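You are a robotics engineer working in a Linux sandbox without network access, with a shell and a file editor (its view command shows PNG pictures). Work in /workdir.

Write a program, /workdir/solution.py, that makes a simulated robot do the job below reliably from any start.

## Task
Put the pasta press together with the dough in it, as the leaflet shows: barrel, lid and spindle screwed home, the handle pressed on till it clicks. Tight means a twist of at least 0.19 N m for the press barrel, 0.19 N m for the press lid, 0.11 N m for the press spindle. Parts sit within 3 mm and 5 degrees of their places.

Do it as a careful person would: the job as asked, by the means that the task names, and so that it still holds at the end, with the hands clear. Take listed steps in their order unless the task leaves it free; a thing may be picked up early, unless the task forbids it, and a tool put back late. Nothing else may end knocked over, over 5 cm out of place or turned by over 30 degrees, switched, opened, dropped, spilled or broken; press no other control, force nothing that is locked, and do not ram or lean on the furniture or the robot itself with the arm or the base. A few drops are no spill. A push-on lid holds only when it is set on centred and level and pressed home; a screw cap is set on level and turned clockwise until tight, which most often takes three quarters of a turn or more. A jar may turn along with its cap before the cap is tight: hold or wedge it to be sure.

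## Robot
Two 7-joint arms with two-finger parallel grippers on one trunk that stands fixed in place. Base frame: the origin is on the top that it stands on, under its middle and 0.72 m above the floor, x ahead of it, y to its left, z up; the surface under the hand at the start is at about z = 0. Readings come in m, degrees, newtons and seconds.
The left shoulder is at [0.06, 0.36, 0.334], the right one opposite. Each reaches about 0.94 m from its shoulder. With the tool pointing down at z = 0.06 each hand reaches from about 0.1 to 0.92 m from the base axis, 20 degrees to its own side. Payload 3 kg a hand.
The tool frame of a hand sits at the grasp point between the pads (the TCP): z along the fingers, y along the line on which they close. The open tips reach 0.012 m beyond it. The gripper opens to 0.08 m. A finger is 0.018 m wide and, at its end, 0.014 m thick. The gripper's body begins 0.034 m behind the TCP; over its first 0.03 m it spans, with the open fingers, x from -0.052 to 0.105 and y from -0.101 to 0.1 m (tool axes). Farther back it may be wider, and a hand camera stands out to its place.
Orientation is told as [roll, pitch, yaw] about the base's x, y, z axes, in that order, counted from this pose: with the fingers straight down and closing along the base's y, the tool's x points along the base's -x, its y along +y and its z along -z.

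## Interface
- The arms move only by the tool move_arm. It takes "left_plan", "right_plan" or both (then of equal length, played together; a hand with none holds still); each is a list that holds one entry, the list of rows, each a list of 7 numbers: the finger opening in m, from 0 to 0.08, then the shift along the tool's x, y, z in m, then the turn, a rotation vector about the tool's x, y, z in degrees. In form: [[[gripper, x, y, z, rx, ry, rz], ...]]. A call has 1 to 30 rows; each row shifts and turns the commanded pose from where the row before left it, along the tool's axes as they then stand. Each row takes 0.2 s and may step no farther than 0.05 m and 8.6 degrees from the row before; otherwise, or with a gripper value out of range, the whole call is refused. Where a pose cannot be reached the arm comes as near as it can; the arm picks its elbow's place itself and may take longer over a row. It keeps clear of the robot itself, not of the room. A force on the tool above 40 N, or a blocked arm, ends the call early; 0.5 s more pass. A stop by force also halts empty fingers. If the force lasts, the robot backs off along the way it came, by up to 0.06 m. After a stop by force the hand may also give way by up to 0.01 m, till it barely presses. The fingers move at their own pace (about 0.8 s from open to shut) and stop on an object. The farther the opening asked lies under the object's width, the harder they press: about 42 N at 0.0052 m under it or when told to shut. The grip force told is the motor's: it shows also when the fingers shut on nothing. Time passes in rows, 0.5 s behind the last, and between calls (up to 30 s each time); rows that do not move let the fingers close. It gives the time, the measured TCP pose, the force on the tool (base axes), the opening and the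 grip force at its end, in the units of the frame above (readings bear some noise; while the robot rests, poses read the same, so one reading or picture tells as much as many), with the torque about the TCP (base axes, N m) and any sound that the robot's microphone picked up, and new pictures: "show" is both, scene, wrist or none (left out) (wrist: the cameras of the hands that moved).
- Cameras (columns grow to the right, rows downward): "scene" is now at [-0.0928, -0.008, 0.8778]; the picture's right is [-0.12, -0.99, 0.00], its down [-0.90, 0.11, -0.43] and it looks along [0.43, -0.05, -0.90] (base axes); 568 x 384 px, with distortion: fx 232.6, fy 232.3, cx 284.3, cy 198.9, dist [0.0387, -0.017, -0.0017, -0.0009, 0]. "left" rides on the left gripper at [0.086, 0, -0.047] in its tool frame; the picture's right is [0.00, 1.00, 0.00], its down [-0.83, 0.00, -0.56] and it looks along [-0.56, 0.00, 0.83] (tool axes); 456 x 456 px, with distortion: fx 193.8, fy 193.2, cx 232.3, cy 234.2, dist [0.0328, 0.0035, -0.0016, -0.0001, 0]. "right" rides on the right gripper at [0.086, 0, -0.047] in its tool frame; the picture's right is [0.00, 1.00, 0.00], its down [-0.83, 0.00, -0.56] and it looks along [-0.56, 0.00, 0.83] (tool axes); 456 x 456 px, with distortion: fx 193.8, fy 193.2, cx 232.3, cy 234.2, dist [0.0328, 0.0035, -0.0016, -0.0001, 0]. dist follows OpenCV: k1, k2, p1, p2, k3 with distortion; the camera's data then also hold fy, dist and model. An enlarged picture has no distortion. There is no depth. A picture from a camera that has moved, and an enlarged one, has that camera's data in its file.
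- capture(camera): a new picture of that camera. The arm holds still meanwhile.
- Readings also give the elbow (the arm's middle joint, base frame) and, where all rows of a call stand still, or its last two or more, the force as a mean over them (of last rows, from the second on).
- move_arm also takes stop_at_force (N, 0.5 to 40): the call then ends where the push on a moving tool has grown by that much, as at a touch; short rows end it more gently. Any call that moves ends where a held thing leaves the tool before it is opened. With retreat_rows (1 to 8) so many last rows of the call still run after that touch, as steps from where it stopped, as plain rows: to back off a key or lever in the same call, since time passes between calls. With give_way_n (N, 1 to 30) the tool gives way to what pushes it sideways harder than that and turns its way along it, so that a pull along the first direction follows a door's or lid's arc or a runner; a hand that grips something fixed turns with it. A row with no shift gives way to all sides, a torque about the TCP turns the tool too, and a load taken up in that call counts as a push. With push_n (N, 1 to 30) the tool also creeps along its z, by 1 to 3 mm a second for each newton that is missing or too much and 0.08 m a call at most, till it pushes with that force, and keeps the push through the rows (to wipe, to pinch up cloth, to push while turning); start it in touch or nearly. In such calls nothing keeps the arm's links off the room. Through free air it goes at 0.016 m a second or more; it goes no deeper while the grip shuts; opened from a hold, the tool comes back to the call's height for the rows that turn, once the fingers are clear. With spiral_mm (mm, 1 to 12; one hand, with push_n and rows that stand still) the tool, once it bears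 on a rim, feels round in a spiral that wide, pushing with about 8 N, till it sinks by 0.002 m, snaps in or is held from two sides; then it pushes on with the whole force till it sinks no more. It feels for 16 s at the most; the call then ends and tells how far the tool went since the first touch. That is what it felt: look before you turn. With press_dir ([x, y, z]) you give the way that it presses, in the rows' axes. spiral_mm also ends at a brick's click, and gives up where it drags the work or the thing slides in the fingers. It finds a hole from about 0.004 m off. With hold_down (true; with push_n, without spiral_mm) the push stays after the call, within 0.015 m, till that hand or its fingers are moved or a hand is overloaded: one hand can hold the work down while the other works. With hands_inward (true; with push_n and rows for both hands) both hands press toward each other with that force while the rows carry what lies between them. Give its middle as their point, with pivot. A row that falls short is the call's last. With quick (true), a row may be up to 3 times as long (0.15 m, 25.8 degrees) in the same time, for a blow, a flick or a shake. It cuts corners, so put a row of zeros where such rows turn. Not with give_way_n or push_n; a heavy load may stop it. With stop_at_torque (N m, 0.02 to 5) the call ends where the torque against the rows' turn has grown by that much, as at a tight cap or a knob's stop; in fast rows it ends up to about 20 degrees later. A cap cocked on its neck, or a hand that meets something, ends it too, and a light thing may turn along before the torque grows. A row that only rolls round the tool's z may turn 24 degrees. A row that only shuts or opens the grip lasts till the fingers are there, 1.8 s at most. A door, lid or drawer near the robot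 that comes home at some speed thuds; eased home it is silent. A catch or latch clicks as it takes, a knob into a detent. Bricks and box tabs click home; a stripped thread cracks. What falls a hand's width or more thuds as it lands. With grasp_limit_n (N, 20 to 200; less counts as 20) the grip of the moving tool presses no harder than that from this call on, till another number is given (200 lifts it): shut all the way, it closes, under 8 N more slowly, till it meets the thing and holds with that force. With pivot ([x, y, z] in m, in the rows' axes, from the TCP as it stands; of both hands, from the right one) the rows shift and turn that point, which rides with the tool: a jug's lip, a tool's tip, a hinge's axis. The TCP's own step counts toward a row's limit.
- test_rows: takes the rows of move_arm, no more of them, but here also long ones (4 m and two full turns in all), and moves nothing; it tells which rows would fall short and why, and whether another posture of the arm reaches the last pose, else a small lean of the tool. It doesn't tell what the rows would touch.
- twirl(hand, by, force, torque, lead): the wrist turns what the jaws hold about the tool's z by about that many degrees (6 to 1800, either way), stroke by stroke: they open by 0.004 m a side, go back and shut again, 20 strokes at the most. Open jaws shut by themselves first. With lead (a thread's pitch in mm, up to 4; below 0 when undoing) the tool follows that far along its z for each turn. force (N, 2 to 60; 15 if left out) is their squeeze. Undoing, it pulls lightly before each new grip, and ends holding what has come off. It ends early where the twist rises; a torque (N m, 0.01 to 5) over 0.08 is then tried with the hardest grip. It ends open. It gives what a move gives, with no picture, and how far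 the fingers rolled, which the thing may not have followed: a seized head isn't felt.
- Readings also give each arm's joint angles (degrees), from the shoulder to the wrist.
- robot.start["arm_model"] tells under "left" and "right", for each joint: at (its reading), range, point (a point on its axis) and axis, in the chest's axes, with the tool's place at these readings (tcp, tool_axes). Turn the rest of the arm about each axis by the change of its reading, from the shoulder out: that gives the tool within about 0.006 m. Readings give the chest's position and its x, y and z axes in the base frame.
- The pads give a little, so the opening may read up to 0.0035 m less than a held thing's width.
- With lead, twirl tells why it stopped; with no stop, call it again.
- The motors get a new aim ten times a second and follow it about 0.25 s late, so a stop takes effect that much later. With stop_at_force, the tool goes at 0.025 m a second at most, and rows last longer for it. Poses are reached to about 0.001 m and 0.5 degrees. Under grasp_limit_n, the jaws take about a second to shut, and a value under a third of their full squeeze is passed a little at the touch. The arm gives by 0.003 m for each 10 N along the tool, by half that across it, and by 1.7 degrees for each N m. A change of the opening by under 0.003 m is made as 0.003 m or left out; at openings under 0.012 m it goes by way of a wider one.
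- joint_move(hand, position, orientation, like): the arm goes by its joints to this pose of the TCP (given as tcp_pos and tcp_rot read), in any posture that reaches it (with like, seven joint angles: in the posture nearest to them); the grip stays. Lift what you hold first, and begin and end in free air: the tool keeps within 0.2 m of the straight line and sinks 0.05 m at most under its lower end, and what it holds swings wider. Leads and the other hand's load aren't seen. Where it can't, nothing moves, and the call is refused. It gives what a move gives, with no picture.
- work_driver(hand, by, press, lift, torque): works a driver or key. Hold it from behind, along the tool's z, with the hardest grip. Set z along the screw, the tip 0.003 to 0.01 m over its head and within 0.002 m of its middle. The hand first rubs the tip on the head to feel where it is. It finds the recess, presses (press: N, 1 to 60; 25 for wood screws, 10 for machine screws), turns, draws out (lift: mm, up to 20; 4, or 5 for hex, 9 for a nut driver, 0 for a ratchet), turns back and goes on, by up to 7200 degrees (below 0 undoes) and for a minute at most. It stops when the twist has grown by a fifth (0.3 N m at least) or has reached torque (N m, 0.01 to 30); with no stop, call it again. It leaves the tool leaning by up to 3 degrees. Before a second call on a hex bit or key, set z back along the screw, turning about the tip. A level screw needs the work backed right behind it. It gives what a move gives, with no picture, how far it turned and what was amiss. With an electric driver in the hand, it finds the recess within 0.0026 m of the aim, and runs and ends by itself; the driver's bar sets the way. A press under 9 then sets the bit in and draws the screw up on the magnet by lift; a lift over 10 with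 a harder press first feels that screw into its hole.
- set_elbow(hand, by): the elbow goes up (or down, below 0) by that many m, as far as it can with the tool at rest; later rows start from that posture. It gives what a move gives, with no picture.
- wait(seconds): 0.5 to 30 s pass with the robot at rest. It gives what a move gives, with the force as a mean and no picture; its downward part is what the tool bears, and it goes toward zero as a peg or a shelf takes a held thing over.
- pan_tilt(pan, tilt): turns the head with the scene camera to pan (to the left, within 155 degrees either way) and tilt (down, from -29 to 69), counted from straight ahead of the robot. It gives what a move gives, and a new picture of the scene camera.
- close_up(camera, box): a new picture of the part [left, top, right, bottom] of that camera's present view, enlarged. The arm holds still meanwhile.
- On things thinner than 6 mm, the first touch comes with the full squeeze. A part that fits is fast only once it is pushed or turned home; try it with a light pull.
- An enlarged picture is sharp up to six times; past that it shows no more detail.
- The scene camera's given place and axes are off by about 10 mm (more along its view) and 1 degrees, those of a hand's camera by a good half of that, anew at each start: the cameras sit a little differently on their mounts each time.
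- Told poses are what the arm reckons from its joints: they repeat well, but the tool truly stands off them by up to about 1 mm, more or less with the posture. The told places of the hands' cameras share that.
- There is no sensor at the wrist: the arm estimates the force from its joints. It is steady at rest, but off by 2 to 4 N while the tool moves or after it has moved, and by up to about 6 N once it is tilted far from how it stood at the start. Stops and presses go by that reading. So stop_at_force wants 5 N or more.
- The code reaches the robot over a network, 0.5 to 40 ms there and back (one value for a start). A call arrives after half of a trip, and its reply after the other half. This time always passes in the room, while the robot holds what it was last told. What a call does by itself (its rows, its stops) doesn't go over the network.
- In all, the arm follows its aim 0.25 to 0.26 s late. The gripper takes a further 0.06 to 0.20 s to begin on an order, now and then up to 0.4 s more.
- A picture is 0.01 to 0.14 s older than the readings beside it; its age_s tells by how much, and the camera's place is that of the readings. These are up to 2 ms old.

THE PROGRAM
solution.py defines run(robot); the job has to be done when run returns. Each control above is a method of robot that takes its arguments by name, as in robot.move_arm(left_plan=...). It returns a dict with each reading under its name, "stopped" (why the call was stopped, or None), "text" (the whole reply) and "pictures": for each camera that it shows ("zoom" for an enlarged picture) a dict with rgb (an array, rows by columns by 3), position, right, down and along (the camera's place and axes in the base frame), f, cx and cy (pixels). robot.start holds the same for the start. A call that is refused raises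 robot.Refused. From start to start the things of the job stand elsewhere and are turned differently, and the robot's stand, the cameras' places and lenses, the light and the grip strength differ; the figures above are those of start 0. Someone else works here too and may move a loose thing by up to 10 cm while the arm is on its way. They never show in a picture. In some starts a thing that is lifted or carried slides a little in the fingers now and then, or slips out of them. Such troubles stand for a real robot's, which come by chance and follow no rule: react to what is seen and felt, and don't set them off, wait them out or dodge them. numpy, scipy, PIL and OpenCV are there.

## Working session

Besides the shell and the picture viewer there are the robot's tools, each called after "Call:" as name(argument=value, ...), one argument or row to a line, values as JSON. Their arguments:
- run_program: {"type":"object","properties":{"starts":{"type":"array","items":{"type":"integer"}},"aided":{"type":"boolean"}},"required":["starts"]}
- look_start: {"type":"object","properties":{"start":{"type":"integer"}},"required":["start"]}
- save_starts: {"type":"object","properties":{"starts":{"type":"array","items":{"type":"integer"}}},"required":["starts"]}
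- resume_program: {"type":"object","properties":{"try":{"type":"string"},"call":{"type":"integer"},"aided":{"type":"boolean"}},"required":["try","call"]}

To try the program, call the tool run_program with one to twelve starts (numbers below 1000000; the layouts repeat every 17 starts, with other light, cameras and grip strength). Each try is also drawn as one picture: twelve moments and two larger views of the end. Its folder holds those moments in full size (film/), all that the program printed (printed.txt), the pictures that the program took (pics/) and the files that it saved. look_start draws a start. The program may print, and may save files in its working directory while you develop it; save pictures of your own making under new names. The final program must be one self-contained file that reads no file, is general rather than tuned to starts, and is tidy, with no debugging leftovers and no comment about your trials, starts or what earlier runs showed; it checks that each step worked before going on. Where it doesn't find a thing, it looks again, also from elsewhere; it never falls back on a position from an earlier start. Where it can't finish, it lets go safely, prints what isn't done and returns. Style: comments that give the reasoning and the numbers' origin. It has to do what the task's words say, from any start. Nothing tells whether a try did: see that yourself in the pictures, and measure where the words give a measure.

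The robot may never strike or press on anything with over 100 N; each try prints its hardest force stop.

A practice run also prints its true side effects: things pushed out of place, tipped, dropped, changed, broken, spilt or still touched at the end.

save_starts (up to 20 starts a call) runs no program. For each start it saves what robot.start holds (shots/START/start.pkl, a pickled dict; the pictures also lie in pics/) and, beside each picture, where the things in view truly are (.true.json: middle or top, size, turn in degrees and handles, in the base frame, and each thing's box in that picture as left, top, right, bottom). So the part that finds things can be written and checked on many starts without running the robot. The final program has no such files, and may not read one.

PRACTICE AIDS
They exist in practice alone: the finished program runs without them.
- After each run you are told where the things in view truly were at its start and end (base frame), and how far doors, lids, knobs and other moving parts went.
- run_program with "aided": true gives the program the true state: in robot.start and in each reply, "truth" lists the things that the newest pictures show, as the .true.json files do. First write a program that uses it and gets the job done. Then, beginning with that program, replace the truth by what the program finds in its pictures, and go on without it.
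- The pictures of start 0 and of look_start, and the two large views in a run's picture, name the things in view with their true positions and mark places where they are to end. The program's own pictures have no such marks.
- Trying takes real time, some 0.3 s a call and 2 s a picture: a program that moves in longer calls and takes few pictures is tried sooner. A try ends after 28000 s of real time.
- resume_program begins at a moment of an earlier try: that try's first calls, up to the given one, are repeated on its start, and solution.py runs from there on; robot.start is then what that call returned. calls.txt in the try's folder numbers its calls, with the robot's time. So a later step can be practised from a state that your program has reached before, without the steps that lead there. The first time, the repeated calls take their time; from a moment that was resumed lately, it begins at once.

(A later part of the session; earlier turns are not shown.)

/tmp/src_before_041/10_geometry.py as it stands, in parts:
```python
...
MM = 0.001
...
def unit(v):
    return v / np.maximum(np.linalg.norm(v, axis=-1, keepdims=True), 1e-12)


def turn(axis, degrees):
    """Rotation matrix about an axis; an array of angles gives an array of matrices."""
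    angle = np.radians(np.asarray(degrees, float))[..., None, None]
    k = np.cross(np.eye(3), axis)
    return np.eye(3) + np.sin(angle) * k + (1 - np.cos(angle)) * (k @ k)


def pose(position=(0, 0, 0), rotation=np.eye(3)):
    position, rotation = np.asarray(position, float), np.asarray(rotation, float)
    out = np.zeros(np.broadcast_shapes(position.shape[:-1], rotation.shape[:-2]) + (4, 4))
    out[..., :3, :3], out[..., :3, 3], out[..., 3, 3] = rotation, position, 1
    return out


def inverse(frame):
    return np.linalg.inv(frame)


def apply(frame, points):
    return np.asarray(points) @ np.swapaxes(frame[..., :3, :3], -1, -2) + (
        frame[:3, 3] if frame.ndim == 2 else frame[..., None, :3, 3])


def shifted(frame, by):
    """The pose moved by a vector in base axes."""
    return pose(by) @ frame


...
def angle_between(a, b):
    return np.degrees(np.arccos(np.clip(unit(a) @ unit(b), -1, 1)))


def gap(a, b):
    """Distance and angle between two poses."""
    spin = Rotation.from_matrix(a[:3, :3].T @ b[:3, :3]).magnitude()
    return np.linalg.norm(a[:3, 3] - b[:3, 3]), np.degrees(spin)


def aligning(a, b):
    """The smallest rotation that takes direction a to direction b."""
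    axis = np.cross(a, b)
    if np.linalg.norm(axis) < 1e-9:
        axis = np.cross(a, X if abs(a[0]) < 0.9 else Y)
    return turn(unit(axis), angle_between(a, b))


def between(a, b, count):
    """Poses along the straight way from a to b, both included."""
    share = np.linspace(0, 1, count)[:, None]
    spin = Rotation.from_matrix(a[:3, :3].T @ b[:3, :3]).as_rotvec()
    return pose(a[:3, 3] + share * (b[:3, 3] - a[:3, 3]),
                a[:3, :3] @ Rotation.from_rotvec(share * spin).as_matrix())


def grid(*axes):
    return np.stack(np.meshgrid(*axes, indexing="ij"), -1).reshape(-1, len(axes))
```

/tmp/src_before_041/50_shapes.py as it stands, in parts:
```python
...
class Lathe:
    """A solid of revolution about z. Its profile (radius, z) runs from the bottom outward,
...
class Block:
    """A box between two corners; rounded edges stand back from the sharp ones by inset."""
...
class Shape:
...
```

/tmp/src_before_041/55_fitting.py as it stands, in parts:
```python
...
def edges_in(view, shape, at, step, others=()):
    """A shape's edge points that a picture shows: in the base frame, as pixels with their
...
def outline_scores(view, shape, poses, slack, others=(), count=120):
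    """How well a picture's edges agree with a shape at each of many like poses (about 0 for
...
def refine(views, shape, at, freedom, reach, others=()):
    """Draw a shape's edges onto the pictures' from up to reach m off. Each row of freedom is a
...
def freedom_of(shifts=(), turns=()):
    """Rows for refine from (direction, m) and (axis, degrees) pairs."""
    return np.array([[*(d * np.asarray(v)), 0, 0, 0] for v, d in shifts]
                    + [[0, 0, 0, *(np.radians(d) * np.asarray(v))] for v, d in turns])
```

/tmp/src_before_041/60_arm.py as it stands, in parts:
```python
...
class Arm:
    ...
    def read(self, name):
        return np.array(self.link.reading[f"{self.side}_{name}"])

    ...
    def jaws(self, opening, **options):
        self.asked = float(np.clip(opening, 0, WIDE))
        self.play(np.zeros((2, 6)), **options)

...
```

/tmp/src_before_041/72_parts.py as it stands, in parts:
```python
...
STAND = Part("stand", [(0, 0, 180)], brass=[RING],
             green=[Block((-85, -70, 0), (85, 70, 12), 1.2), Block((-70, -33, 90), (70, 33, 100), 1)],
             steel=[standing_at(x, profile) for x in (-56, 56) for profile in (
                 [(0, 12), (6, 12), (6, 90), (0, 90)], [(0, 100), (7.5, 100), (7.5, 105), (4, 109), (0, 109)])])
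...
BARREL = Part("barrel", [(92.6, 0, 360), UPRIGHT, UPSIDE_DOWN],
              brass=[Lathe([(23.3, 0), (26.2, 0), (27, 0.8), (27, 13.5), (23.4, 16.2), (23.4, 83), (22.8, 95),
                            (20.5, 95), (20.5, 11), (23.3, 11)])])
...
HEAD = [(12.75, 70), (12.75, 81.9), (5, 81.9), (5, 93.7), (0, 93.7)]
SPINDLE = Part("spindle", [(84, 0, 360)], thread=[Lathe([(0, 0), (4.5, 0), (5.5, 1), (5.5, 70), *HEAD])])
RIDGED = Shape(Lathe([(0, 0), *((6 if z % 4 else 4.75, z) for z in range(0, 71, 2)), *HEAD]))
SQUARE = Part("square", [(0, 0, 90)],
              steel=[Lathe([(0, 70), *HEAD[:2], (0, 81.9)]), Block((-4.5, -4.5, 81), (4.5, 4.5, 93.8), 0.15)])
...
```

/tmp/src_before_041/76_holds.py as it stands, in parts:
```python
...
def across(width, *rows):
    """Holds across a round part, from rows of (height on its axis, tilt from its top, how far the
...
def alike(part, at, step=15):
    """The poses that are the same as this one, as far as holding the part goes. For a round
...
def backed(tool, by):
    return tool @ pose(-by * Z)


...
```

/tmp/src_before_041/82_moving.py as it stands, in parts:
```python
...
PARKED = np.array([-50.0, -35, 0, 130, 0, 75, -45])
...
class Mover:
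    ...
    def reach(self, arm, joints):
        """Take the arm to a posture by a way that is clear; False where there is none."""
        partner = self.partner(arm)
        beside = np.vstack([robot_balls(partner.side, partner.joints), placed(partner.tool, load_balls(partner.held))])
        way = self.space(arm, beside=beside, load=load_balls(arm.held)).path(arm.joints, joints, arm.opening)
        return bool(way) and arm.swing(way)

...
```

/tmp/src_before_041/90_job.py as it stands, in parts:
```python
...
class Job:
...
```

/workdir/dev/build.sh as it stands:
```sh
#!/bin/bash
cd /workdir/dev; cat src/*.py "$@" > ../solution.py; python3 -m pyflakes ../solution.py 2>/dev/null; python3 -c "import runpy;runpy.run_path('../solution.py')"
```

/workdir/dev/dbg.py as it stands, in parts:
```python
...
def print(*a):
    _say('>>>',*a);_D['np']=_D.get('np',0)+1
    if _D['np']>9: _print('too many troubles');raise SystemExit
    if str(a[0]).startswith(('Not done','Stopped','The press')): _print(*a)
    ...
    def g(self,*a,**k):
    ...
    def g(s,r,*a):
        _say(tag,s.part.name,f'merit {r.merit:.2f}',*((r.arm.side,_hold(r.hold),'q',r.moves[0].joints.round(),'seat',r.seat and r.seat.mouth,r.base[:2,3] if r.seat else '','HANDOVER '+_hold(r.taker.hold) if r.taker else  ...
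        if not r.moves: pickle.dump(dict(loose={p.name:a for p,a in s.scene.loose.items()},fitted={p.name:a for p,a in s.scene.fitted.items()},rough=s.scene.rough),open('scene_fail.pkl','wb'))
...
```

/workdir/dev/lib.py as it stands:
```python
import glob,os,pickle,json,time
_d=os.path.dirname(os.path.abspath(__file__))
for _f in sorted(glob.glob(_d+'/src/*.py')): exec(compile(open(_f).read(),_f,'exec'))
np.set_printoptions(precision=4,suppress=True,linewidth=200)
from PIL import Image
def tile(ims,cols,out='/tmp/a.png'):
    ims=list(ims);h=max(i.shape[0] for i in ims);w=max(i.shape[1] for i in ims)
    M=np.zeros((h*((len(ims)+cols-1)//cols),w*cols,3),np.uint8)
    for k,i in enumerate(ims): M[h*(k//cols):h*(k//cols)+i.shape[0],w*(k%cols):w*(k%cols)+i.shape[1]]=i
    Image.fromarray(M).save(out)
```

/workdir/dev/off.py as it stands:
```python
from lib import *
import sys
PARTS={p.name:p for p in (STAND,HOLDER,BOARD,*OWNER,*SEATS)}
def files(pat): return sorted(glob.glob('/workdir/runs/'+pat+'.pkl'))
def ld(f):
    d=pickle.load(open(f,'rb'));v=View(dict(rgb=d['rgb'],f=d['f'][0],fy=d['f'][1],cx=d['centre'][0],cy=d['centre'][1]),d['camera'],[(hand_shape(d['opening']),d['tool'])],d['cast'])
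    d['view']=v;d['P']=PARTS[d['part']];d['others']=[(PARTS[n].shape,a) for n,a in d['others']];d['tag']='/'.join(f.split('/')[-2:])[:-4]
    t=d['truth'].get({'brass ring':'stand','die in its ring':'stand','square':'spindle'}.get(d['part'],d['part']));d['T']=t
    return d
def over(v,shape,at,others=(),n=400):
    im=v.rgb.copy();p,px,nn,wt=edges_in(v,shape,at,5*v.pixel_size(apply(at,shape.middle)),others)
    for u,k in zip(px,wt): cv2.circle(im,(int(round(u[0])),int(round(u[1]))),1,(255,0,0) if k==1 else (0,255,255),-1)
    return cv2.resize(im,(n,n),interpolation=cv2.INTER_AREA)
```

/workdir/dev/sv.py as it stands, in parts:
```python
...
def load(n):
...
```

```bash
cd /workdir/dev; cat > q.py <<'E'
from off import *
ims=[]
for pat in ('041_start1701/d061*','041_start1701/d064*','041_start1701/d066*','039_start15/d069*','036_start13/d071*','033_start6/d085*'):
    d=ld(files(pat)[0]);v=d['view'];v.own=v.own[:1];tool=d['tool'];at=d['at'];x,y,z=tool[:3,:3].T
    fr=freedom_of([(x, 2 * MM), (z, 2 * MM), (y, 0.3 * MM)], [(y, 1.5), (x, 0.7), (z, 0.7)])
    print(d['tag']);res=[]
    head=apply(at,.076*Z)
    for a in range(-18,19,3):
        s=pose(head)@pose(rotation=turn(y,a))@pose(-head)@at
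        r,share=refine([v],RIDGED,s,fr,1.5*MM,d['others'])
        p,px,n,w=edges_in(v,RIDGED,r,.5*MM,d['others']);g=inverse(r)@tool
        e=np.linalg.norm(apply(r,SPINDLE.shape.middle)-d['T']['centre'])*1000 if d['T'] else -1
        res.append((round(angle_between(g[:3,2],-Z)*np.sign(g[2,0]),1),round(share,2),round(w.sum()),round((share-.25)*w.sum()),round(e,1),r))
    print(' '.join(f"{r[0]}:{r[1]}/{r[2]}={r[3]}({r[4]})" for r in res))
    ims.append(over(v,RIDGED,max(res,key=lambda r:r[3])[-1]))
tile(ims,3)
E
timeout 500 ./py q.py
```

```text
041_start1701/d061_hand_spindle
87.2:0.26/813=5(-1) 84.5:0.31/852=53(-1) 80.9:0.38/799=108(-1) 78.4:0.47/733=160(-1) 75.7:0.5/621=154(-1) 73.3:0.46/510=105(-1) 70.4:0.58/356=116(-1) 68.6:0.56/322=100(-1) 65.3:0.49/277=67(-1) 62.6:0.49/222=54(-1) 58.0:0.51/223=58(-1) 56.3:0.54/221=63(-1) 53.9:0.5/223=57(-1)
041_start1701/d064_hand_spindle
89.9:0.37/572=68(-1) 86.8:0.39/639=87(-1) 84.0:0.4/714=107(-1) 80.8:0.46/760=161(-1) 78.9:0.53/743=205(-1) 77.1:0.46/681=144(-1) 74.6:0.42/563=95(-1) 71.5:0.34/406=37(-1) 67.6:0.44/284=54(-1) 65.2:0.45/276=55(-1) 63.4:0.39/232=34(-1) 58.3:0.47/223=48(-1) 55.4:0.43/225=41(-1)
041_start1701/d066_hand_spindle
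88.2:0.33/549=43(-1) 86.0:0.29/618=26(-1) 84.0:0.37/705=88(-1) 80.8:0.44/762=148(-1) 78.5:0.44/728=135(-1) 74.8:0.36/567=61(-1) 71.8:0.44/384=74(-1) 68.2:0.34/290=25(-1) 65.5:0.36/265=29(-1) 60.8:0.37/232=28(-1) 60.1:0.37/230=28(-1) 56.9:0.37/225=27(-1) 54.2:0.37/229=27(-1)
039_start15/d069_hand_spindle
88.8:0.25/584=-1(12.3) 86.3:0.24/654=-8(10.8) 84.7:0.23/716=-17(9.4) 81.1:0.27/740=13(7.7) 77.4:0.31/572=34(6.1) 73.2:0.61/358=130(4.2) 72.0:0.64/341=133(3.6) 67.6:0.64/280=109(2.1) 65.0:0.7/230=103(2.2) 63.1:0.69/233=103(2.9) 60.5:0.69/230=102(4.0) 57.7:0.65/230=93(5.4) 53.4:0.65/230=92(7.5)
036_start13/d071_hand_spindle
88.7:0.22/816=-22(5.0) 84.7:0.27/829=17(3.1) 81.8:0.35/772=76(1.7) 79.3:0.4/701=107(0.8) 77.7:0.45/637=130(1.2) 74.8:0.46/499=105(3.2) 71.7:0.5/349=87(5.2) 69.6:0.45/317=64(6.0) 65.6:0.38/262=35(9.3) 61.9:0.46/225=47(9.6) 58.7:0.46/236=50(11.1) 56.3:0.49/231=56(12.4) 53.0:0.48/231=53(14.2)
033_start6/d085_hand_spindle
-36.9:0.33/1177=92(13.0) -39.8:0.36/1159=132(11.7) -43.2:0.38/1139=144(10.9) -46.4:0.43/1131=201(8.6) -48.4:0.41/1129=182(7.9) -51.1:0.46/1124=234(6.1) -54.2:0.5/1115=283(5.8) -58.6:0.47/1101=243(2.6) -60.6:0.45/1108=226(2.0) -61.9:0.43/1108=201(1.7) -66.7:0.41/1116=183(3.0) -68.8:0.38/1119=150(3.8) -71.8:0.37/1116=138(4.4)
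```

View /tmp/a.png

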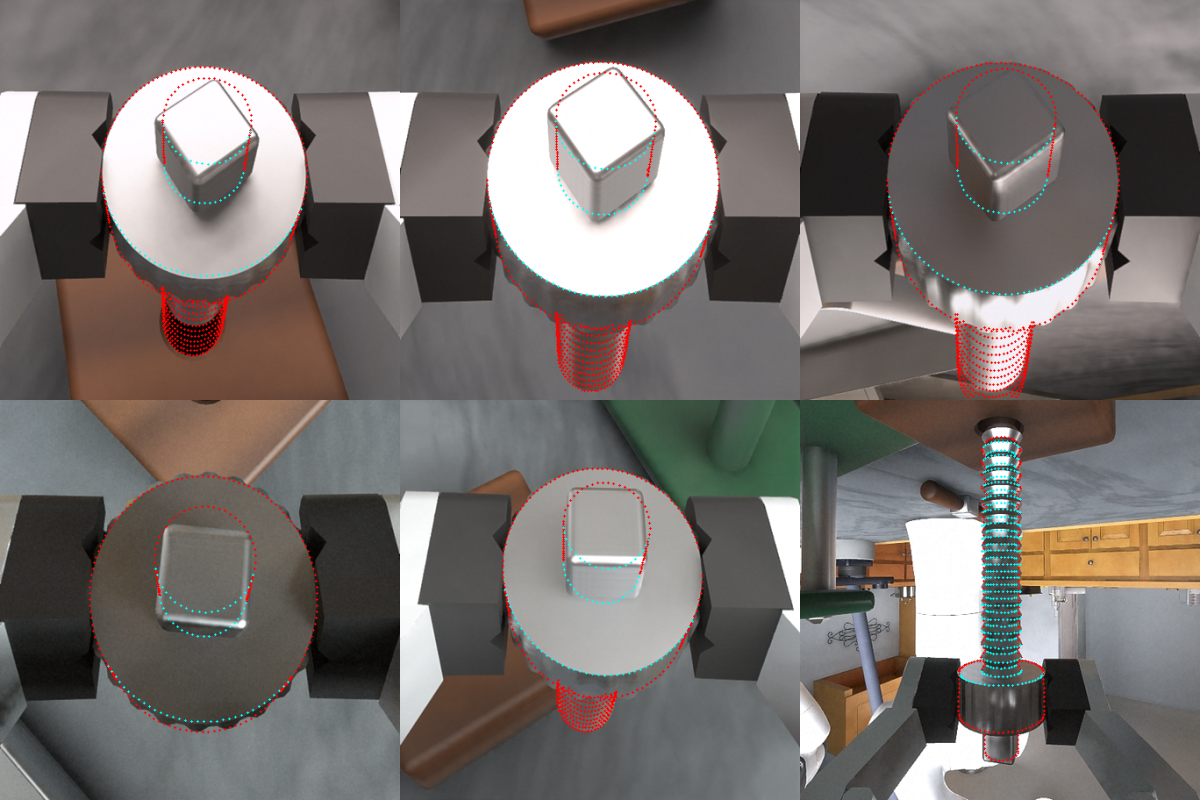

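```bash
cd /workdir/dev; grep -n "^HEAD" -A2 src/72_parts.py; cat > q.py <<'E'
from off import *
FULL=Shape(Lathe([(0, 0), *((6 if z % 4 else 4.75, z) for z in range(0, 71, 2)), *HEAD[:2],(0,81.9)]), Block((-4.5, -4.5, 81), (4.5, 4.5, 93.8), 0.15))
ims=[];E=[]
fs=[files(p)[0] for p in ('041_start1701/d058*','041_start1701/d061*','041_start1701/d063*','041_start1701/d064*','041_start1701/d066*')]
for f in fs+files('03[3-9]*/d*_hand_spindle'):
    d=pickle.load(open(f,'rb'));g=inverse(d['at'])@d['tool']
    if not(g[2,0]>0 and 30<angle_between(g[:3,2],-Z)<85): continue
    d=ld(f);v=d['view'];v.own=v.own[:1];tool=d['tool'];at=d['at'];x,y,z=tool[:3,:3].T;t0=time.time()
    fr=freedom_of([(x, 2 * MM), (z, 2 * MM), (y, 0.3 * MM)], [(y, 3), (x, 0.7), (z, 0.7),(at[:3,2],5)])
    head=apply(at,.082*Z);res=[]
    for a in range(-12,13,4):
        s=pose(head)@pose(rotation=turn(y,a))@pose(-head)@at
        S=s@pose(rotation=turn(Z,np.arange(0,90,6)))
        s=max(S,key=lambda p:outline_scores(v,SQUARE.shape,p[None],.6*MM)[0])
        r,share=refine([v],FULL,s,fr,1.5*MM,d['others'])
        p,px,n,w=edges_in(v,FULL,r,.5*MM,d['others']);g=inverse(r)@tool
        e=np.linalg.norm(apply(r,SPINDLE.shape.middle)-d['T']['centre'])*1000 if d['T'] else -1
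        res.append((round(angle_between(g[:3,2],-Z)*np.sign(g[2,0]),1),round(share,2),round(w.sum()),round((share-.25)*w.sum()),round(e,1),r))
    b=max(res,key=lambda r:r[3]);e0=np.linalg.norm(apply(at,SPINDLE.shape.middle)-d['T']['centre'])*1000 if d['T'] else -1
    if d['T']: E.append((e0,b[4]))
    if not d['T'] or max(e0,b[4])>2.2:
        print(d['tag'][:20],round(e0,1),'->',b[:5],' '.join(f"{r[0]}={r[3]}" for r in res),round(time.time()-t0,1))
        ims.append(over(v,FULL,b[-1],n=300))
E=np.array(E);print(len(E),np.median(E,0),E.max(0))
tile(ims[:12],4)
E
timeout 550 ./py q.py
```

```text
50:HEAD = [(12.75, 70), (12.75, 81.9), (5, 81.9), (5, 93.7), (0, 93.7)]
51-SPINDLE = Part("spindle", [(84, 0, 360)], thread=[Lathe([(0, 0), (4.5, 0), (5.5, 1), (5.5, 70), *HEAD])])
52-RIDGED = Shape(Lathe([(0, 0), *((6 if z % 4 else 4.75, z) for z in range(0, 71, 2)), *HEAD]))
041_start1701/d058_h -1 -> (np.float64(78.8), 0.53, 744, 206, -1) 90.4=29 87.2=59 81.8=114 78.8=206 76.8=147 74.3=58 63.1=26 0.6
041_start1701/d061_h -1 -> (np.float64(75.2), 0.6, 589, 207, -1) 81.3=142 78.4=187 75.2=207 72.7=162 70.2=126 64.8=44 59.3=58 0.6
041_start1701/d063_h -1 -> (np.float64(74.7), 0.58, 566, 186, -1) 81.7=70 77.6=111 74.7=186 73.0=166 72.5=134 65.2=59 60.3=22 0.6
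041_start1701/d064_h -1 -> (np.float64(78.2), 0.61, 716, 260, -1) 83.3=108 80.0=246 78.2=260 75.1=132 71.4=70 65.8=46 64.6=56 0.6
041_start1701/d066_h -1 -> (np.float64(77.4), 0.4, 690, 101, -1) 84.1=54 80.1=74 77.4=101 71.7=74 70.6=61 62.3=38 59.7=38 0.6
036_start13/d071_han 5.4 -> (np.float64(78.6), 0.53, 680, 190, np.float64(0.7)) 81.7=87 78.6=190 76.6=152 71.7=113 68.8=58 66.3=54 59.9=43 0.6
039_start15/d067_han 2.0 -> (np.float64(69.4), 0.75, 290, 145, np.float64(2.9)) 79.2=120 75.7=116 69.4=145 64.0=135 64.0=141 61.1=138 57.1=110 0.5
039_start15/d068_han 3.5 -> (np.float64(65.7), 0.87, 225, 139, np.float64(1.7)) 84.4=-12 80.5=11 75.0=85 69.2=130 65.7=139 65.7=139 63.0=125 0.6
039_start15/d069_han 3.8 -> (np.float64(65.8), 0.87, 225, 139, np.float64(2.2)) 84.4=-5 79.9=2 74.6=97 69.3=129 65.8=139 65.7=139 62.9=127 0.6
039_start15/d072_han 2.7 -> (np.float64(65.8), 0.82, 225, 127, np.float64(1.9)) 73.9=119 68.0=120 65.8=127 66.1=112 62.3=116 54.6=72 53.0=86 0.6
039_start15/d073_han 2.3 -> (np.float64(73.5), 0.63, 366, 140, np.float64(4.4)) 73.5=140 68.1=121 65.8=125 65.9=111 62.2=117 55.8=80 52.1=88 0.6
50 [1.5228 1.7   ] [5.3598 4.4   ]
```

View /tmp/a.png

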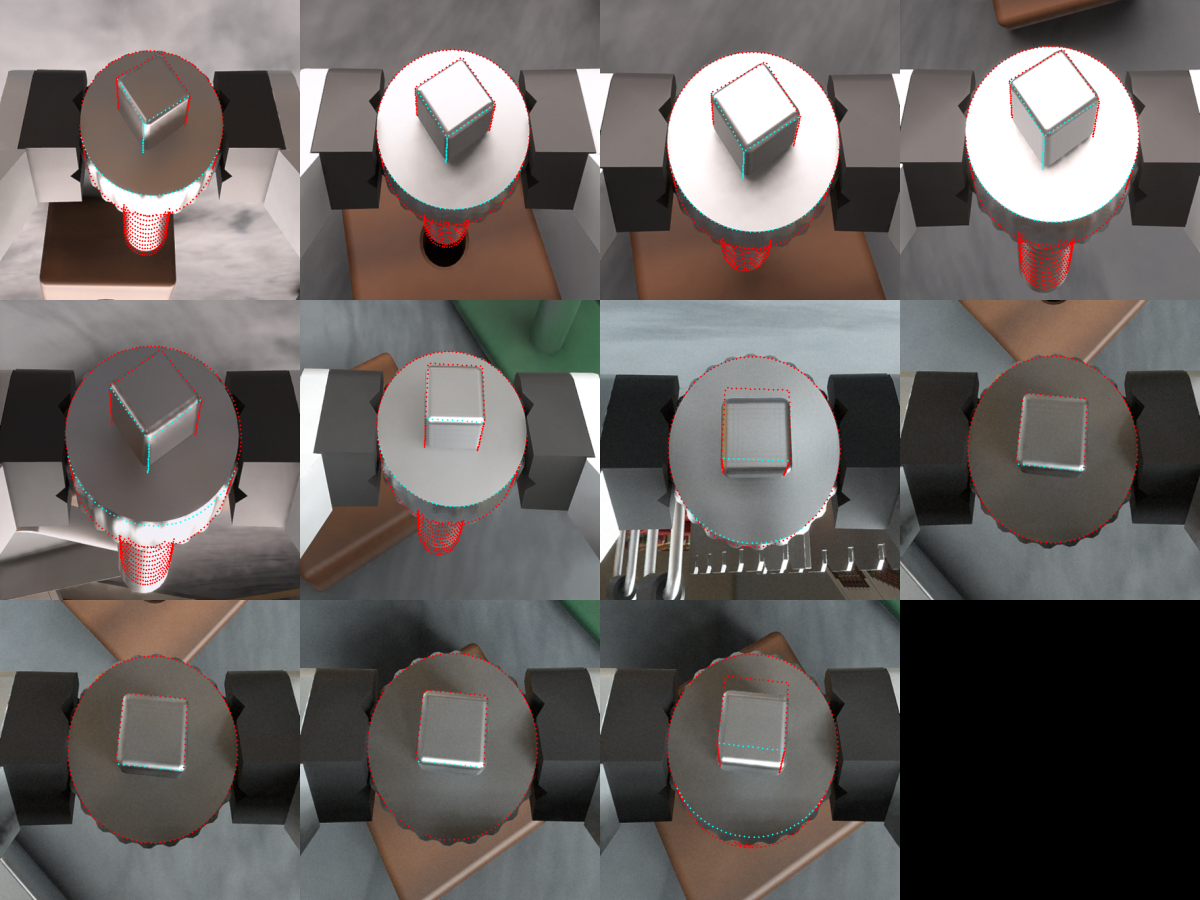

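```bash
cd /workdir/dev; cat > q.py <<'E'
from off import *
B=Block((-4.5, -4.5, 81), (4.5, 4.5, 93.8), 0.15)
V=dict(A=Shape(Lathe([(0, 0), *((6 if z % 4 else 4.75, z) for z in range(0, 71, 2)), *HEAD[:2],(0,81.9)]), B),
 B=Shape(Lathe([(0, 0), (4.5, 0), (5.5, 1), (5.5, 70), *HEAD[:2],(0,81.9)]), B),C=SQUARE.shape)
E=[]
fs=[files(p)[0] for p in ('041_start1701/d058*','041_start1701/d059*','041_start1701/d061*','041_start1701/d063*','041_start1701/d064*','041_start1701/d066*')]
for f in fs+files('03[3-9]*/d*_hand_spindle'):
    d=pickle.load(open(f,'rb'));g=inverse(d['at'])@d['tool']
    if not(g[2,0]>0 and 30<angle_between(g[:3,2],-Z)<85): continue
    d=ld(f);v=d['view'];v.own=v.own[:1];tool=d['tool'];at=d['at'];x,y,z=tool[:3,:3].T;t0=time.time()
    fr=freedom_of([(x, 2 * MM), (z, 2 * MM), (y, 0.3 * MM)], [(y, 3), (x, 0.7), (z, 0.7),(at[:3,2],5)])
    head=apply(at,.082*Z);st=[]
    for a in range(-12,13,4):
        S=pose(head)@pose(rotation=turn(y,a))@pose(-head)@at@pose(rotation=turn(Z,np.arange(0,90,6)))
        st.append(max(S,key=lambda p:outline_scores(v,SQUARE.shape,p[None],.6*MM)[0]))
    row=[];tl=[]
    for k,sh in V.items():
        r,share=max((refine([v],sh,s,fr,1.5*MM,d['others']) for s in st),key=lambda f:f[1]);g=inverse(r)@tool
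        tl.append((round(angle_between(g[:3,2],-Z),1),round(share,2)))
        if d['T']: row.append((apply(r,SPINDLE.shape.middle)-d['T']['centre'])@np.array([np.cross(y,r[:3,2]),y,r[:3,2]]).T*1000)
    if d['T']: E.append(row)
    else: print(d['tag'][:20],np.array(tl).tolist())
E=np.array(E);print(E.mean(0).round(2),E.std(0).round(2),np.abs(E).max(0).round(2),sep='\n')
E
timeout 550 ./py q.py
```

```text
041_start1701/d058_h [[78.8, 0.53], [78.5, 0.69], [79.2, 0.7]]
041_start1701/d059_h [[69.7, 0.58], [75.0, 0.73], [74.6, 0.83]]
041_start1701/d061_h [[70.2, 0.62], [75.1, 0.78], [74.7, 0.8]]
041_start1701/d063_h [[73.0, 0.6], [75.0, 0.76], [74.4, 0.81]]
041_start1701/d064_h [[78.2, 0.61], [79.2, 0.78], [78.7, 0.82]]
041_start1701/d066_h [[71.7, 0.45], [78.5, 0.54], [80.0, 0.66]]
[[-1.46 -0.04 -1.38]
 [-1.01 -0.02 -1.21]
 [-1.04  0.15 -1.23]]
[[1.36 0.58 0.68]
 [0.73 0.63 0.47]
 [0.86 0.62 0.47]]
[[5.46 1.2  3.26]
 [4.03 1.46 2.48]
 [3.74 1.54 2.18]]
```

```bash
cd /workdir/dev; W=230 ./seg 41 1712 145 572 60; sed -n 75,100p ../runs/041_start1712/calls.txt | tr '\n' ';'
```

```text
[145] d006_hand_die w 0.43 at [0.4176 0.0712 0.1352] tilt 0.2 yaw -8 hold p[-0.2 -0.1 17.5] tilt 0.5 w38 open 0.037 grip 41.6
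[145] d007_aim_ring w 0.69 at [0.4164 0.0721 0.0004] tilt 0.0 yaw 82 
[149] d008_hand_die w 0.41 at [0.4164 0.0721 0.1159] tilt 0.2 yaw -9 hold p[-0.2 -0. 17.5] tilt 0.5 w38 open 0.037 grip 42.2
[149] d009_aim_ring w 0.69 at [0.4163 0.0721 0.0002] tilt 0.0 yaw 82 
[151] lowered [-0.3 -0.1 -0.2] F [ 0.8 0.5 -0.3]
[154] d010_in_press_die w 0.47 at [0.4165 0.0719 0.1016] tilt 0.3 yaw 82 
[154] FIRST barrel merit -3.11 right hold p[-3.9 0. 84.7] tilt -80.0 w47 q [ 59. 30. 24. 126. -98. 6. -32.] seat None 
[178] d011_locate_barrel w 0.72 at [0.1121 0.2406 0.0277] tilt 92.6 yaw 25 
[181] d012_locate_barrel w 0.69 at [0.1121 0.2406 0.0278] tilt 92.7 yaw 25 
[186] >>> barrel: the right arm falls short
[188] FIRST barrel merit -3.35 right hold p[-3.9 0. 84.7] tilt -80.0 w47 q [ 85. 28. -3. 125. -96. -4. -26.] seat None 
[210] d013_locate_barrel w 0.72 at [0.112 0.2404 0.0277] tilt 92.6 yaw 27 
[216] d014_locate_barrel w 0.68 at [0.1121 0.2406 0.0277] tilt 92.7 yaw 26 
[221] >>> barrel: the right arm falls short
[223] FIRST barrel merit -3.60 right hold p[-3.9 0. 84.7] tilt -80.0 w47 q [ 33. 42. 52. 128. -103. 23. -38.] seat None 
[256] REFUSED joint_move [ 33. 42. 52. 128. -103. 23. -38.] it found no way there; nothing moved
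[258] d015_locate_barrel w 0.72 at [0.112 0.2406 0.0276] tilt 92.6 yaw 25 
[261] d016_locate_barrel w 0.68 at [0.1121 0.2406 0.0276] tilt 92.8 yaw 26 
[266] >>> barrel: the right arm falls short
[268] FIRST barrel merit -3.70 right hold p[-3.9 0. 84.7] tilt -80.0 w47 q [-137. -35. -139. 127. -101. 16. -35.] seat None 
[299] >>> barrel: the right arm finds no way
[307] FIRST barrel merit -4.59 left hold p[-1.1 0. 80.6] tilt -35.0 w47 q [ 23. 79. 73. 156. -66. 121. 25.] seat None 
[342] >>> barrel: the left arm finds no way
[342] FIRST barrel merit -4.97 left hold p[-1.1 0. 80.6] tilt -35.0 w47 q [-152. -63. -107. 157. -62. 108. 19.] seat None 
[378] REFUSED joint_move [-152. -63. -107. 157. -62. 108. 19.] it found no way there; nothing moved
[379] REFUSED joint_move [-152. -63. -107. 157. -62. 108. 19.] it found no way there; nothing moved
[380] REFUSED joint_move [-152. -63. -107. 157. -62. 108. 19.] it found no way there; nothing moved
[381] REFUSED joint_move [-152. -63. -107. 157. -62. 108. 19.] it found no way there; nothing moved
[381] >>> barrel: the left arm finds no way
[384] FIRST barrel merit -5.17 right hold p[ 2. 0. 50.3] tilt 80.0 w47 q [ 85. 26. -6. 125. -107. -7. -197.] seat None 
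[428] d017_locate_barrel w 0.62 at [0.1118 0.2401 0.0275] tilt 92.4 yaw 25 
[434] >>> barrel: the right arm falls short
[437] FIRST barrel merit -6.03 left hold p[-1.1 0. 80.6] tilt -35.0 w47 q [ 32. 50. 72. 159. -56. 97. 13.] seat None 
[496] REFUSED joint_move [ 32. 50. 72. 159. -56. 97. 13.] it found no way there; nothing moved
[497] REFUSED joint_move [ 32. 50. 72. 159. -56. 97. 13.] it found no way there; nothing moved
[497] REFUSED joint_move [ 31. 57. 82. 159. -47. 96. 22.] it found no way there; nothing moved
[497] >>> barrel: the left arm finds no way
[500] FIRST barrel merit -5.62 right hold p[-3.9 0. 84.7] tilt -80.0 w47 q [ 34. 41. 51. 128. -102. 22. -38.] seat None 
[530] >>> barrel: the left arm has no way to its side
[540] FIRST barrel merit -5.81 right hold p[-3.9 0. 84.7] tilt -80.0 w47 q [ 34. 41. 51. 128. -102. 22. -38.] seat None 
[571] >>> barrel: the left arm has no way to its side
[571] END [barrel, dough, piston, lid, spindle, handle]
[571] >>> Not done: barrel, dough, piston, lid, spindle, handle
75 121.6 s joint_move;76 121.6 s close_up;77 124.2 s move_arm;78 125.7 s move_arm;79 126.4 s move_arm;80 126.4 s close_up;81 128.8 s move_arm;82 129.5 s move_arm;83 130.3 s move_arm;84 131.0 s move_arm;85 131.7 s move_arm;86 133.1 s move_arm;87 134.2 s move_arm;88 135.7 s move_arm;89 135.8 s close_up;90 138.1 s joint_move;91 140.3 s joint_move;92 140.3 s close_up;93 141.1 s close_up;94 142.3 s move_arm;95 143.0 s move_arm;96 144.0 s move_arm;97 144.7 s move_arm;98 144.7 s close_up;99 145.5 s close_up;100 146.6 s move_arm;
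```

```bash
cd /workdir/dev; cat > x6.py <<'E'

def run(robot):
    job=Job(robot);mv=job.mover;mv.floor=0;left,arm=mv.arms
    at=pose([.1121,.2406,.0277],aligning(Z,unit(np.array([-.8854,-.4627,-.0451]))))
    q=np.array([59.,30,24,126,-98,6,-32]);q[1]-=6
    print(mv.reach(left,PARKED),mv.reach(arm,q),arm.joints,left.joints)
    arm.jaws(.0628);out=[]
    def test(way):
        P=[arm.tool]
        for g in way:
            d,a=gap(P[-1],g);P+=list(between(P[-1],g,int(max(d/.02,a/8))+2)[1:])
        P=np.array(P);steps=inverse(P[:-1])@P[1:]
        rows=[[.0628,*map(float,r)] for r in np.c_[steps[:,:3,3],Rotation.from_matrix(steps[:,:3,:3]).as_rotvec(degrees=True)]]
        r=robot.test_rows(right_plan=[rows[:30]]);return r,P
    for n,h in enumerate(across(46.8,*[(hh,t,4,0) for hh in (45,63,85) for t in (60,80,100)])[::2]):
        for f in alike(BARREL,at,7.5):
            t=f@h.grasp
            if t[2,2]>-.5 or t[1,2]<-.1 or not -.7<t[2,1]<-.15 : continue
            r,P=test([shifted(backed(t,.07),.02*Z),t]);out.append((h.grasp,t,P,r['text']))
            if len(out)<4: print({k:v for k,v in r.items() if k!='pictures'})
    pickle.dump((out,arm.joints,left.joints),open('tests.pkl','wb'));print(len(out))
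import pickle
E
./build.sh x6.py
```

```text
(no output)
```

Call:
run_program(
  starts=[12],
  aided=true,
)

```text
start 12: the program crashed; ended at 7 s after 7 calls; force stops 1, the hardest at 56 N; side effects: none; picture: runs/042_start12/film.png
truly, at the start (base frame, m): pasta press stand middle [0.417, 0.072, 0.055], turned -99.0 degrees; bronze pasta die middle [0.25, 0.272, 0.008], turned -176.0 degrees; pasta dough middle [0.314, 0.234, 0.025], turned 91.0 degrees; press piston middle [0.244, -0.106, 0.013], turned -110.0 degrees; press barrel middle [0.07, 0.219, 0.026], turned -153.0 degrees; press lid middle [0.272, 0.133, 0.017], turned 119.0 degrees; press spindle middle [0.272, -0.006, 0.011], turned -28.0 degrees; press handle middle [0.126, -0.022, 0.01], turned -43.0 degrees; skewer rack leaflet middle [0.649, -0.58, 0.118], turned -90.0 degrees; drip pan middle [0.428, -0.29, 0.013], turned -90.0 degrees; drying rod middle [0.355, 0.489, 0.017], turned -90.0 degrees; drying rod middle [0.348, 0.449, 0.017], turned -90.0 degrees; drying rod middle [0.351, 0.529, 0.017], turned -90.0 degrees; drying rod middle [0.35, 0.409, 0.017], turned -90.0 degrees; rod rest middle [0.35, 0.488, 0.01], turned -90.0 degrees; drying rod middle [0.346, 0.569, 0.017], turned -90.0 degrees
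truly, at the end (base frame, m): pasta press stand middle [0.404, 0.079, 0.055], turned -103.0 degrees; bronze pasta die middle [0.25, 0.272, 0.008], turned -176.0 degrees; pasta dough middle [0.314, 0.234, 0.025], turned 91.0 degrees; press piston middle [0.244, -0.106, 0.013], turned -110.0 degrees; press barrel middle [0.07, 0.219, 0.026], turned -153.0 degrees; press lid middle [0.272, 0.133, 0.017], turned 119.0 degrees; press spindle middle [0.272, -0.006, 0.011], turned -28.0 degrees; press handle middle [0.126, -0.022, 0.01], turned -43.0 degrees; spindle holder middle [0.36, -0.08, 0.018], turned -90.0 degrees; pasta press leaflet middle [0.643, 0.147, 0.118], turned -92.0 degrees; drip pan middle [0.428, -0.29, 0.013], turned -90.0 degrees; dough board middle [0.42, 0.26, 0.005], turned -86.0 degrees; notched rail middle [0.322, -0.29, 0.036], turned -90.0 degrees; rack handle middle [0.209, -0.23, 0.045], turned 0.0 degrees; notched rail middle [0.267, -0.29, 0.036], turned -90.0 degrees; rail holder middle [0.265, -0.29, 0.01], turned -90.0 degrees
Traceback (most recent call last):
  File "solution.py", line 2417, in run
    print(mv.reach(left,PARKED),mv.reach(arm,q),arm.joints,left.joints)
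                                ~~~~~~~~^^^^^^^
  File "solution.py", line 1552, in reach
    return bool(way) and arm.swing(way)
                         ~~~~~~~~~^^^^^
  File "solution.py", line 848, in swing
    return all(self.leg(a, b) for a, b in zip([self.joints, *way], way))
  File "solution.py", line 848, in <genexpr>
    return all(self.leg(a, b) for a, b in zip([self.joints, *way], way))
               ~~~~~~~~^^^^^^
  File "solution.py", line 869, in leg
    return self.leg(start, (start + end) / 2) and self.leg((start + end) / 2, end)
           ~~~~~~~~^^^^^^^^^^^^^^^^^^^^^^^^^^
  File "solution.py", line 866, in leg
    raise Hindered(f"the {self.side} arm was stopped: {stopped}")
<run_path>.Hindered: the right arm was stopped: stopped (right hand): the force on the tool passed its limit at 56 N (the readings are from after the stop); the commanded pose is now the measured one
```

```bash
cd /workdir/dev; python3 - <<'E'
s=open('x6.py').read()
s=s.replace("    q=np.array([59.","""    sc=job.scene;sc.loose[STAND]=pose([.417,.072,0],turn(Z,81));sc.loose[BARREL]=at
    sc.rough=np.vstack([grid(np.arange(.2,.9,.01),np.arange(-.8,.8,.01),[.06]),grid(np.arange(.55,.9,.01),np.arange(-.8,.8,.01),np.arange(.06,.27,.02))])
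    q=np.array([59.""")
open('x6.py','w').write(s)
E
./build.sh x6.py
```

```text
(no output)
```

Call:
run_program(
  starts=[12],
  aided=true,
)

```text
start 12: the program ran to its end; ended at 18 s after 60 calls; force stops 0; side effects: none; picture: runs/043_start12/film.png
truly, at the start (base frame, m): pasta press stand middle [0.417, 0.072, 0.055], turned -99.0 degrees; bronze pasta die middle [0.25, 0.272, 0.008], turned -176.0 degrees; pasta dough middle [0.314, 0.234, 0.025], turned 91.0 degrees; press piston middle [0.244, -0.106, 0.013], turned -110.0 degrees; press barrel middle [0.07, 0.219, 0.026], turned -153.0 degrees; press lid middle [0.272, 0.133, 0.017], turned 119.0 degrees; press spindle middle [0.272, -0.006, 0.011], turned -28.0 degrees; press handle middle [0.126, -0.022, 0.01], turned -43.0 degrees; skewer rack leaflet middle [0.649, -0.58, 0.118], turned -90.0 degrees; drip pan middle [0.428, -0.29, 0.013], turned -90.0 degrees; drying rod middle [0.355, 0.489, 0.017], turned -90.0 degrees; drying rod middle [0.348, 0.449, 0.017], turned -90.0 degrees; drying rod middle [0.351, 0.529, 0.017], turned -90.0 degrees; drying rod middle [0.35, 0.409, 0.017], turned -90.0 degrees; rod rest middle [0.35, 0.488, 0.01], turned -90.0 degrees; drying rod middle [0.346, 0.569, 0.017], turned -90.0 degrees
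truly, at the end (base frame, m): pasta press stand middle [0.417, 0.072, 0.055], turned -99.0 degrees; bronze pasta die middle [0.25, 0.272, 0.008], turned -176.0 degrees; pasta dough middle [0.314, 0.234, 0.025], turned 91.0 degrees; press piston middle [0.244, -0.106, 0.013], turned -110.0 degrees; press barrel middle [0.07, 0.219, 0.026], turned -153.0 degrees; press lid middle [0.272, 0.133, 0.017], turned 119.0 degrees; press handle middle [0.126, -0.022, 0.01], turned -43.0 degrees; drying rod middle [0.345, 0.369, 0.017], turned -90.0 degrees; dough board middle [0.42, 0.26, 0.005], turned -86.0 degrees; drying rod middle [0.35, 0.409, 0.017], turned -90.0 degrees; drying rod middle [0.348, 0.449, 0.017], turned -90.0 degrees; spindle holder middle [0.36, -0.08, 0.018], turned -90.0 degrees; rod rest middle [0.35, 0.488, 0.01], turned -90.0 degrees; drying rod middle [0.355, 0.489, 0.017], turned -90.0 degrees; drying rod middle [0.351, 0.529, 0.017], turned -90.0 degrees; drying rod middle [0.346, 0.569, 0.017], turned -90.0 degrees
truly, parts that move: window sash turns from 0 (shut) to 80 (open) degrees: 0 at the start, 0 to 0 on the way, 0 at the end
10 (row 5: the arm would meet the robot's body; short by 0.016 m and 4.0 degrees; no clear posture reaches the last pose from here; it does with the tool turned by [9.0, 22.0, 19.0] degrees about the base axes)", 'truth': [{'name': 'pasta press stand', 'centre': [0.417, 0.072, 0.055], 'size': [0.17, 0.14, 0.11], 'yaw': -99.0, 'tilt': 0, 'foot_top_z': [0.0, 0.11]}, {'name': 'bronze pasta die', 'centre': [0.25, 0.272, 0.008], 'size': [0.038, 0.038, 0.016], 'yaw': -176.0, 'tilt': 0, 'foot_top_z': [0.0, 0.016]}, {'name': 'pasta dough', 'centre': [0.314, 0.234, 0.025], 'size': [0.035, 0.035, 0.05], 'yaw': 91.0, 'tilt':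 0, 'foot_top_z': [0.0, 0.05]}, {'name': 'press piston', 'centre': [0.244, -0.106, 0.013], 'size': [0.038, 0.038, 0.026], 'yaw': -110.0, 'tilt': 0, 'foot_top_z': [0.0, 0.026]}, {'name': 'press barrel', 'centre': [0.07, 0.219, 0.026], 'size': [0.054, 0.054, 0.095], 'yaw': -153.0, 'tilt': 93, 'foot_top_z': [-0.004, 0.055]}, {'name': 'press lid', 'centre': [0.272, 0.133, 0.017], 'size': [0.055, 0.055, 0.034], 'yaw': 119.0, 'tilt': 0, 'foot_top_z': [0.0, 0.034]}, {'name': 'press spindle', 'centre': [0.272, -0.006, 0.011], 'size': [0.026, 0.026, 0.094], 'yaw': -28.0, 'tilt': 84, 'foot_top_z': [-0.012, 0.033]}, {'name': 'press handle', 'centre': [0.126, -0.022, 0.01], 'size': [0.14, 0.022, 0.019], 'yaw': -43.0, 'tilt': 0, 'foot_top_z': [0.0, 0.019]}, {'name': 'drying rod', 'centre': [0.345, 0.369, 0.017], 'size': [0.01, 0.24, 0.01], 'yaw': -90.0, 'tilt': 11, 'foot_top_z': [0.011, 0.023]}, {'name': 'dough board', 'centre': [0.42, 0.26, 0.005], 'size': [0.075, 0.075, 0.01], 'yaw': -86.0, 'tilt': 0, 'foot_top_z': [0.0, 0.01]}, {'name': 'drying rod', 'centre': [0.35, 0.409, 0.017], 'size': [0.01, 0.24, 0.01], 'yaw': -90.0, 'tilt': 11, 'foot_top_z': [0.011, 0.023]}, {'name': 'drying rod', 'centre': [0.348, 0.449, 0.017], 'size': [0.01, 0.24, 0.01], 'yaw': -90.0, 'tilt': 11, 'foot_top_z': [0.011, 0.023]}, {'name': 'spindle holder', 'centre': [0.36, -0.08, 0.018], 'size': [0.06, 0.06, 0.036], 'yaw': -90.0, 'tilt': 0, 'foot_top_z': [0.0, 0.036]}, {'name': 'rod rest', 'centre': [0.35, 0.488, 0.01], 'size': [0.27, 0.174, 0.019], 'yaw': -90.0, 'tilt': 0, 'foot_top_z': [0.0, 0.019]}, {'name': 'drying rod', 'centre': [0.355, 0.489, 0.017], 'size': [0.01, 0.24, 0.01], 'yaw': -90.0, 'tilt': 11, 'foot_top_z': [0.011, 0.023]}, {'name': 'drying rod', 'centre': [0.351, 0.529, 0.017], 'size': [0.01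, 0.24, 0.01], 'yaw': -90.0, 'tilt': 11, 'foot_top_z': [0.011, 0.023]}]}
45
```

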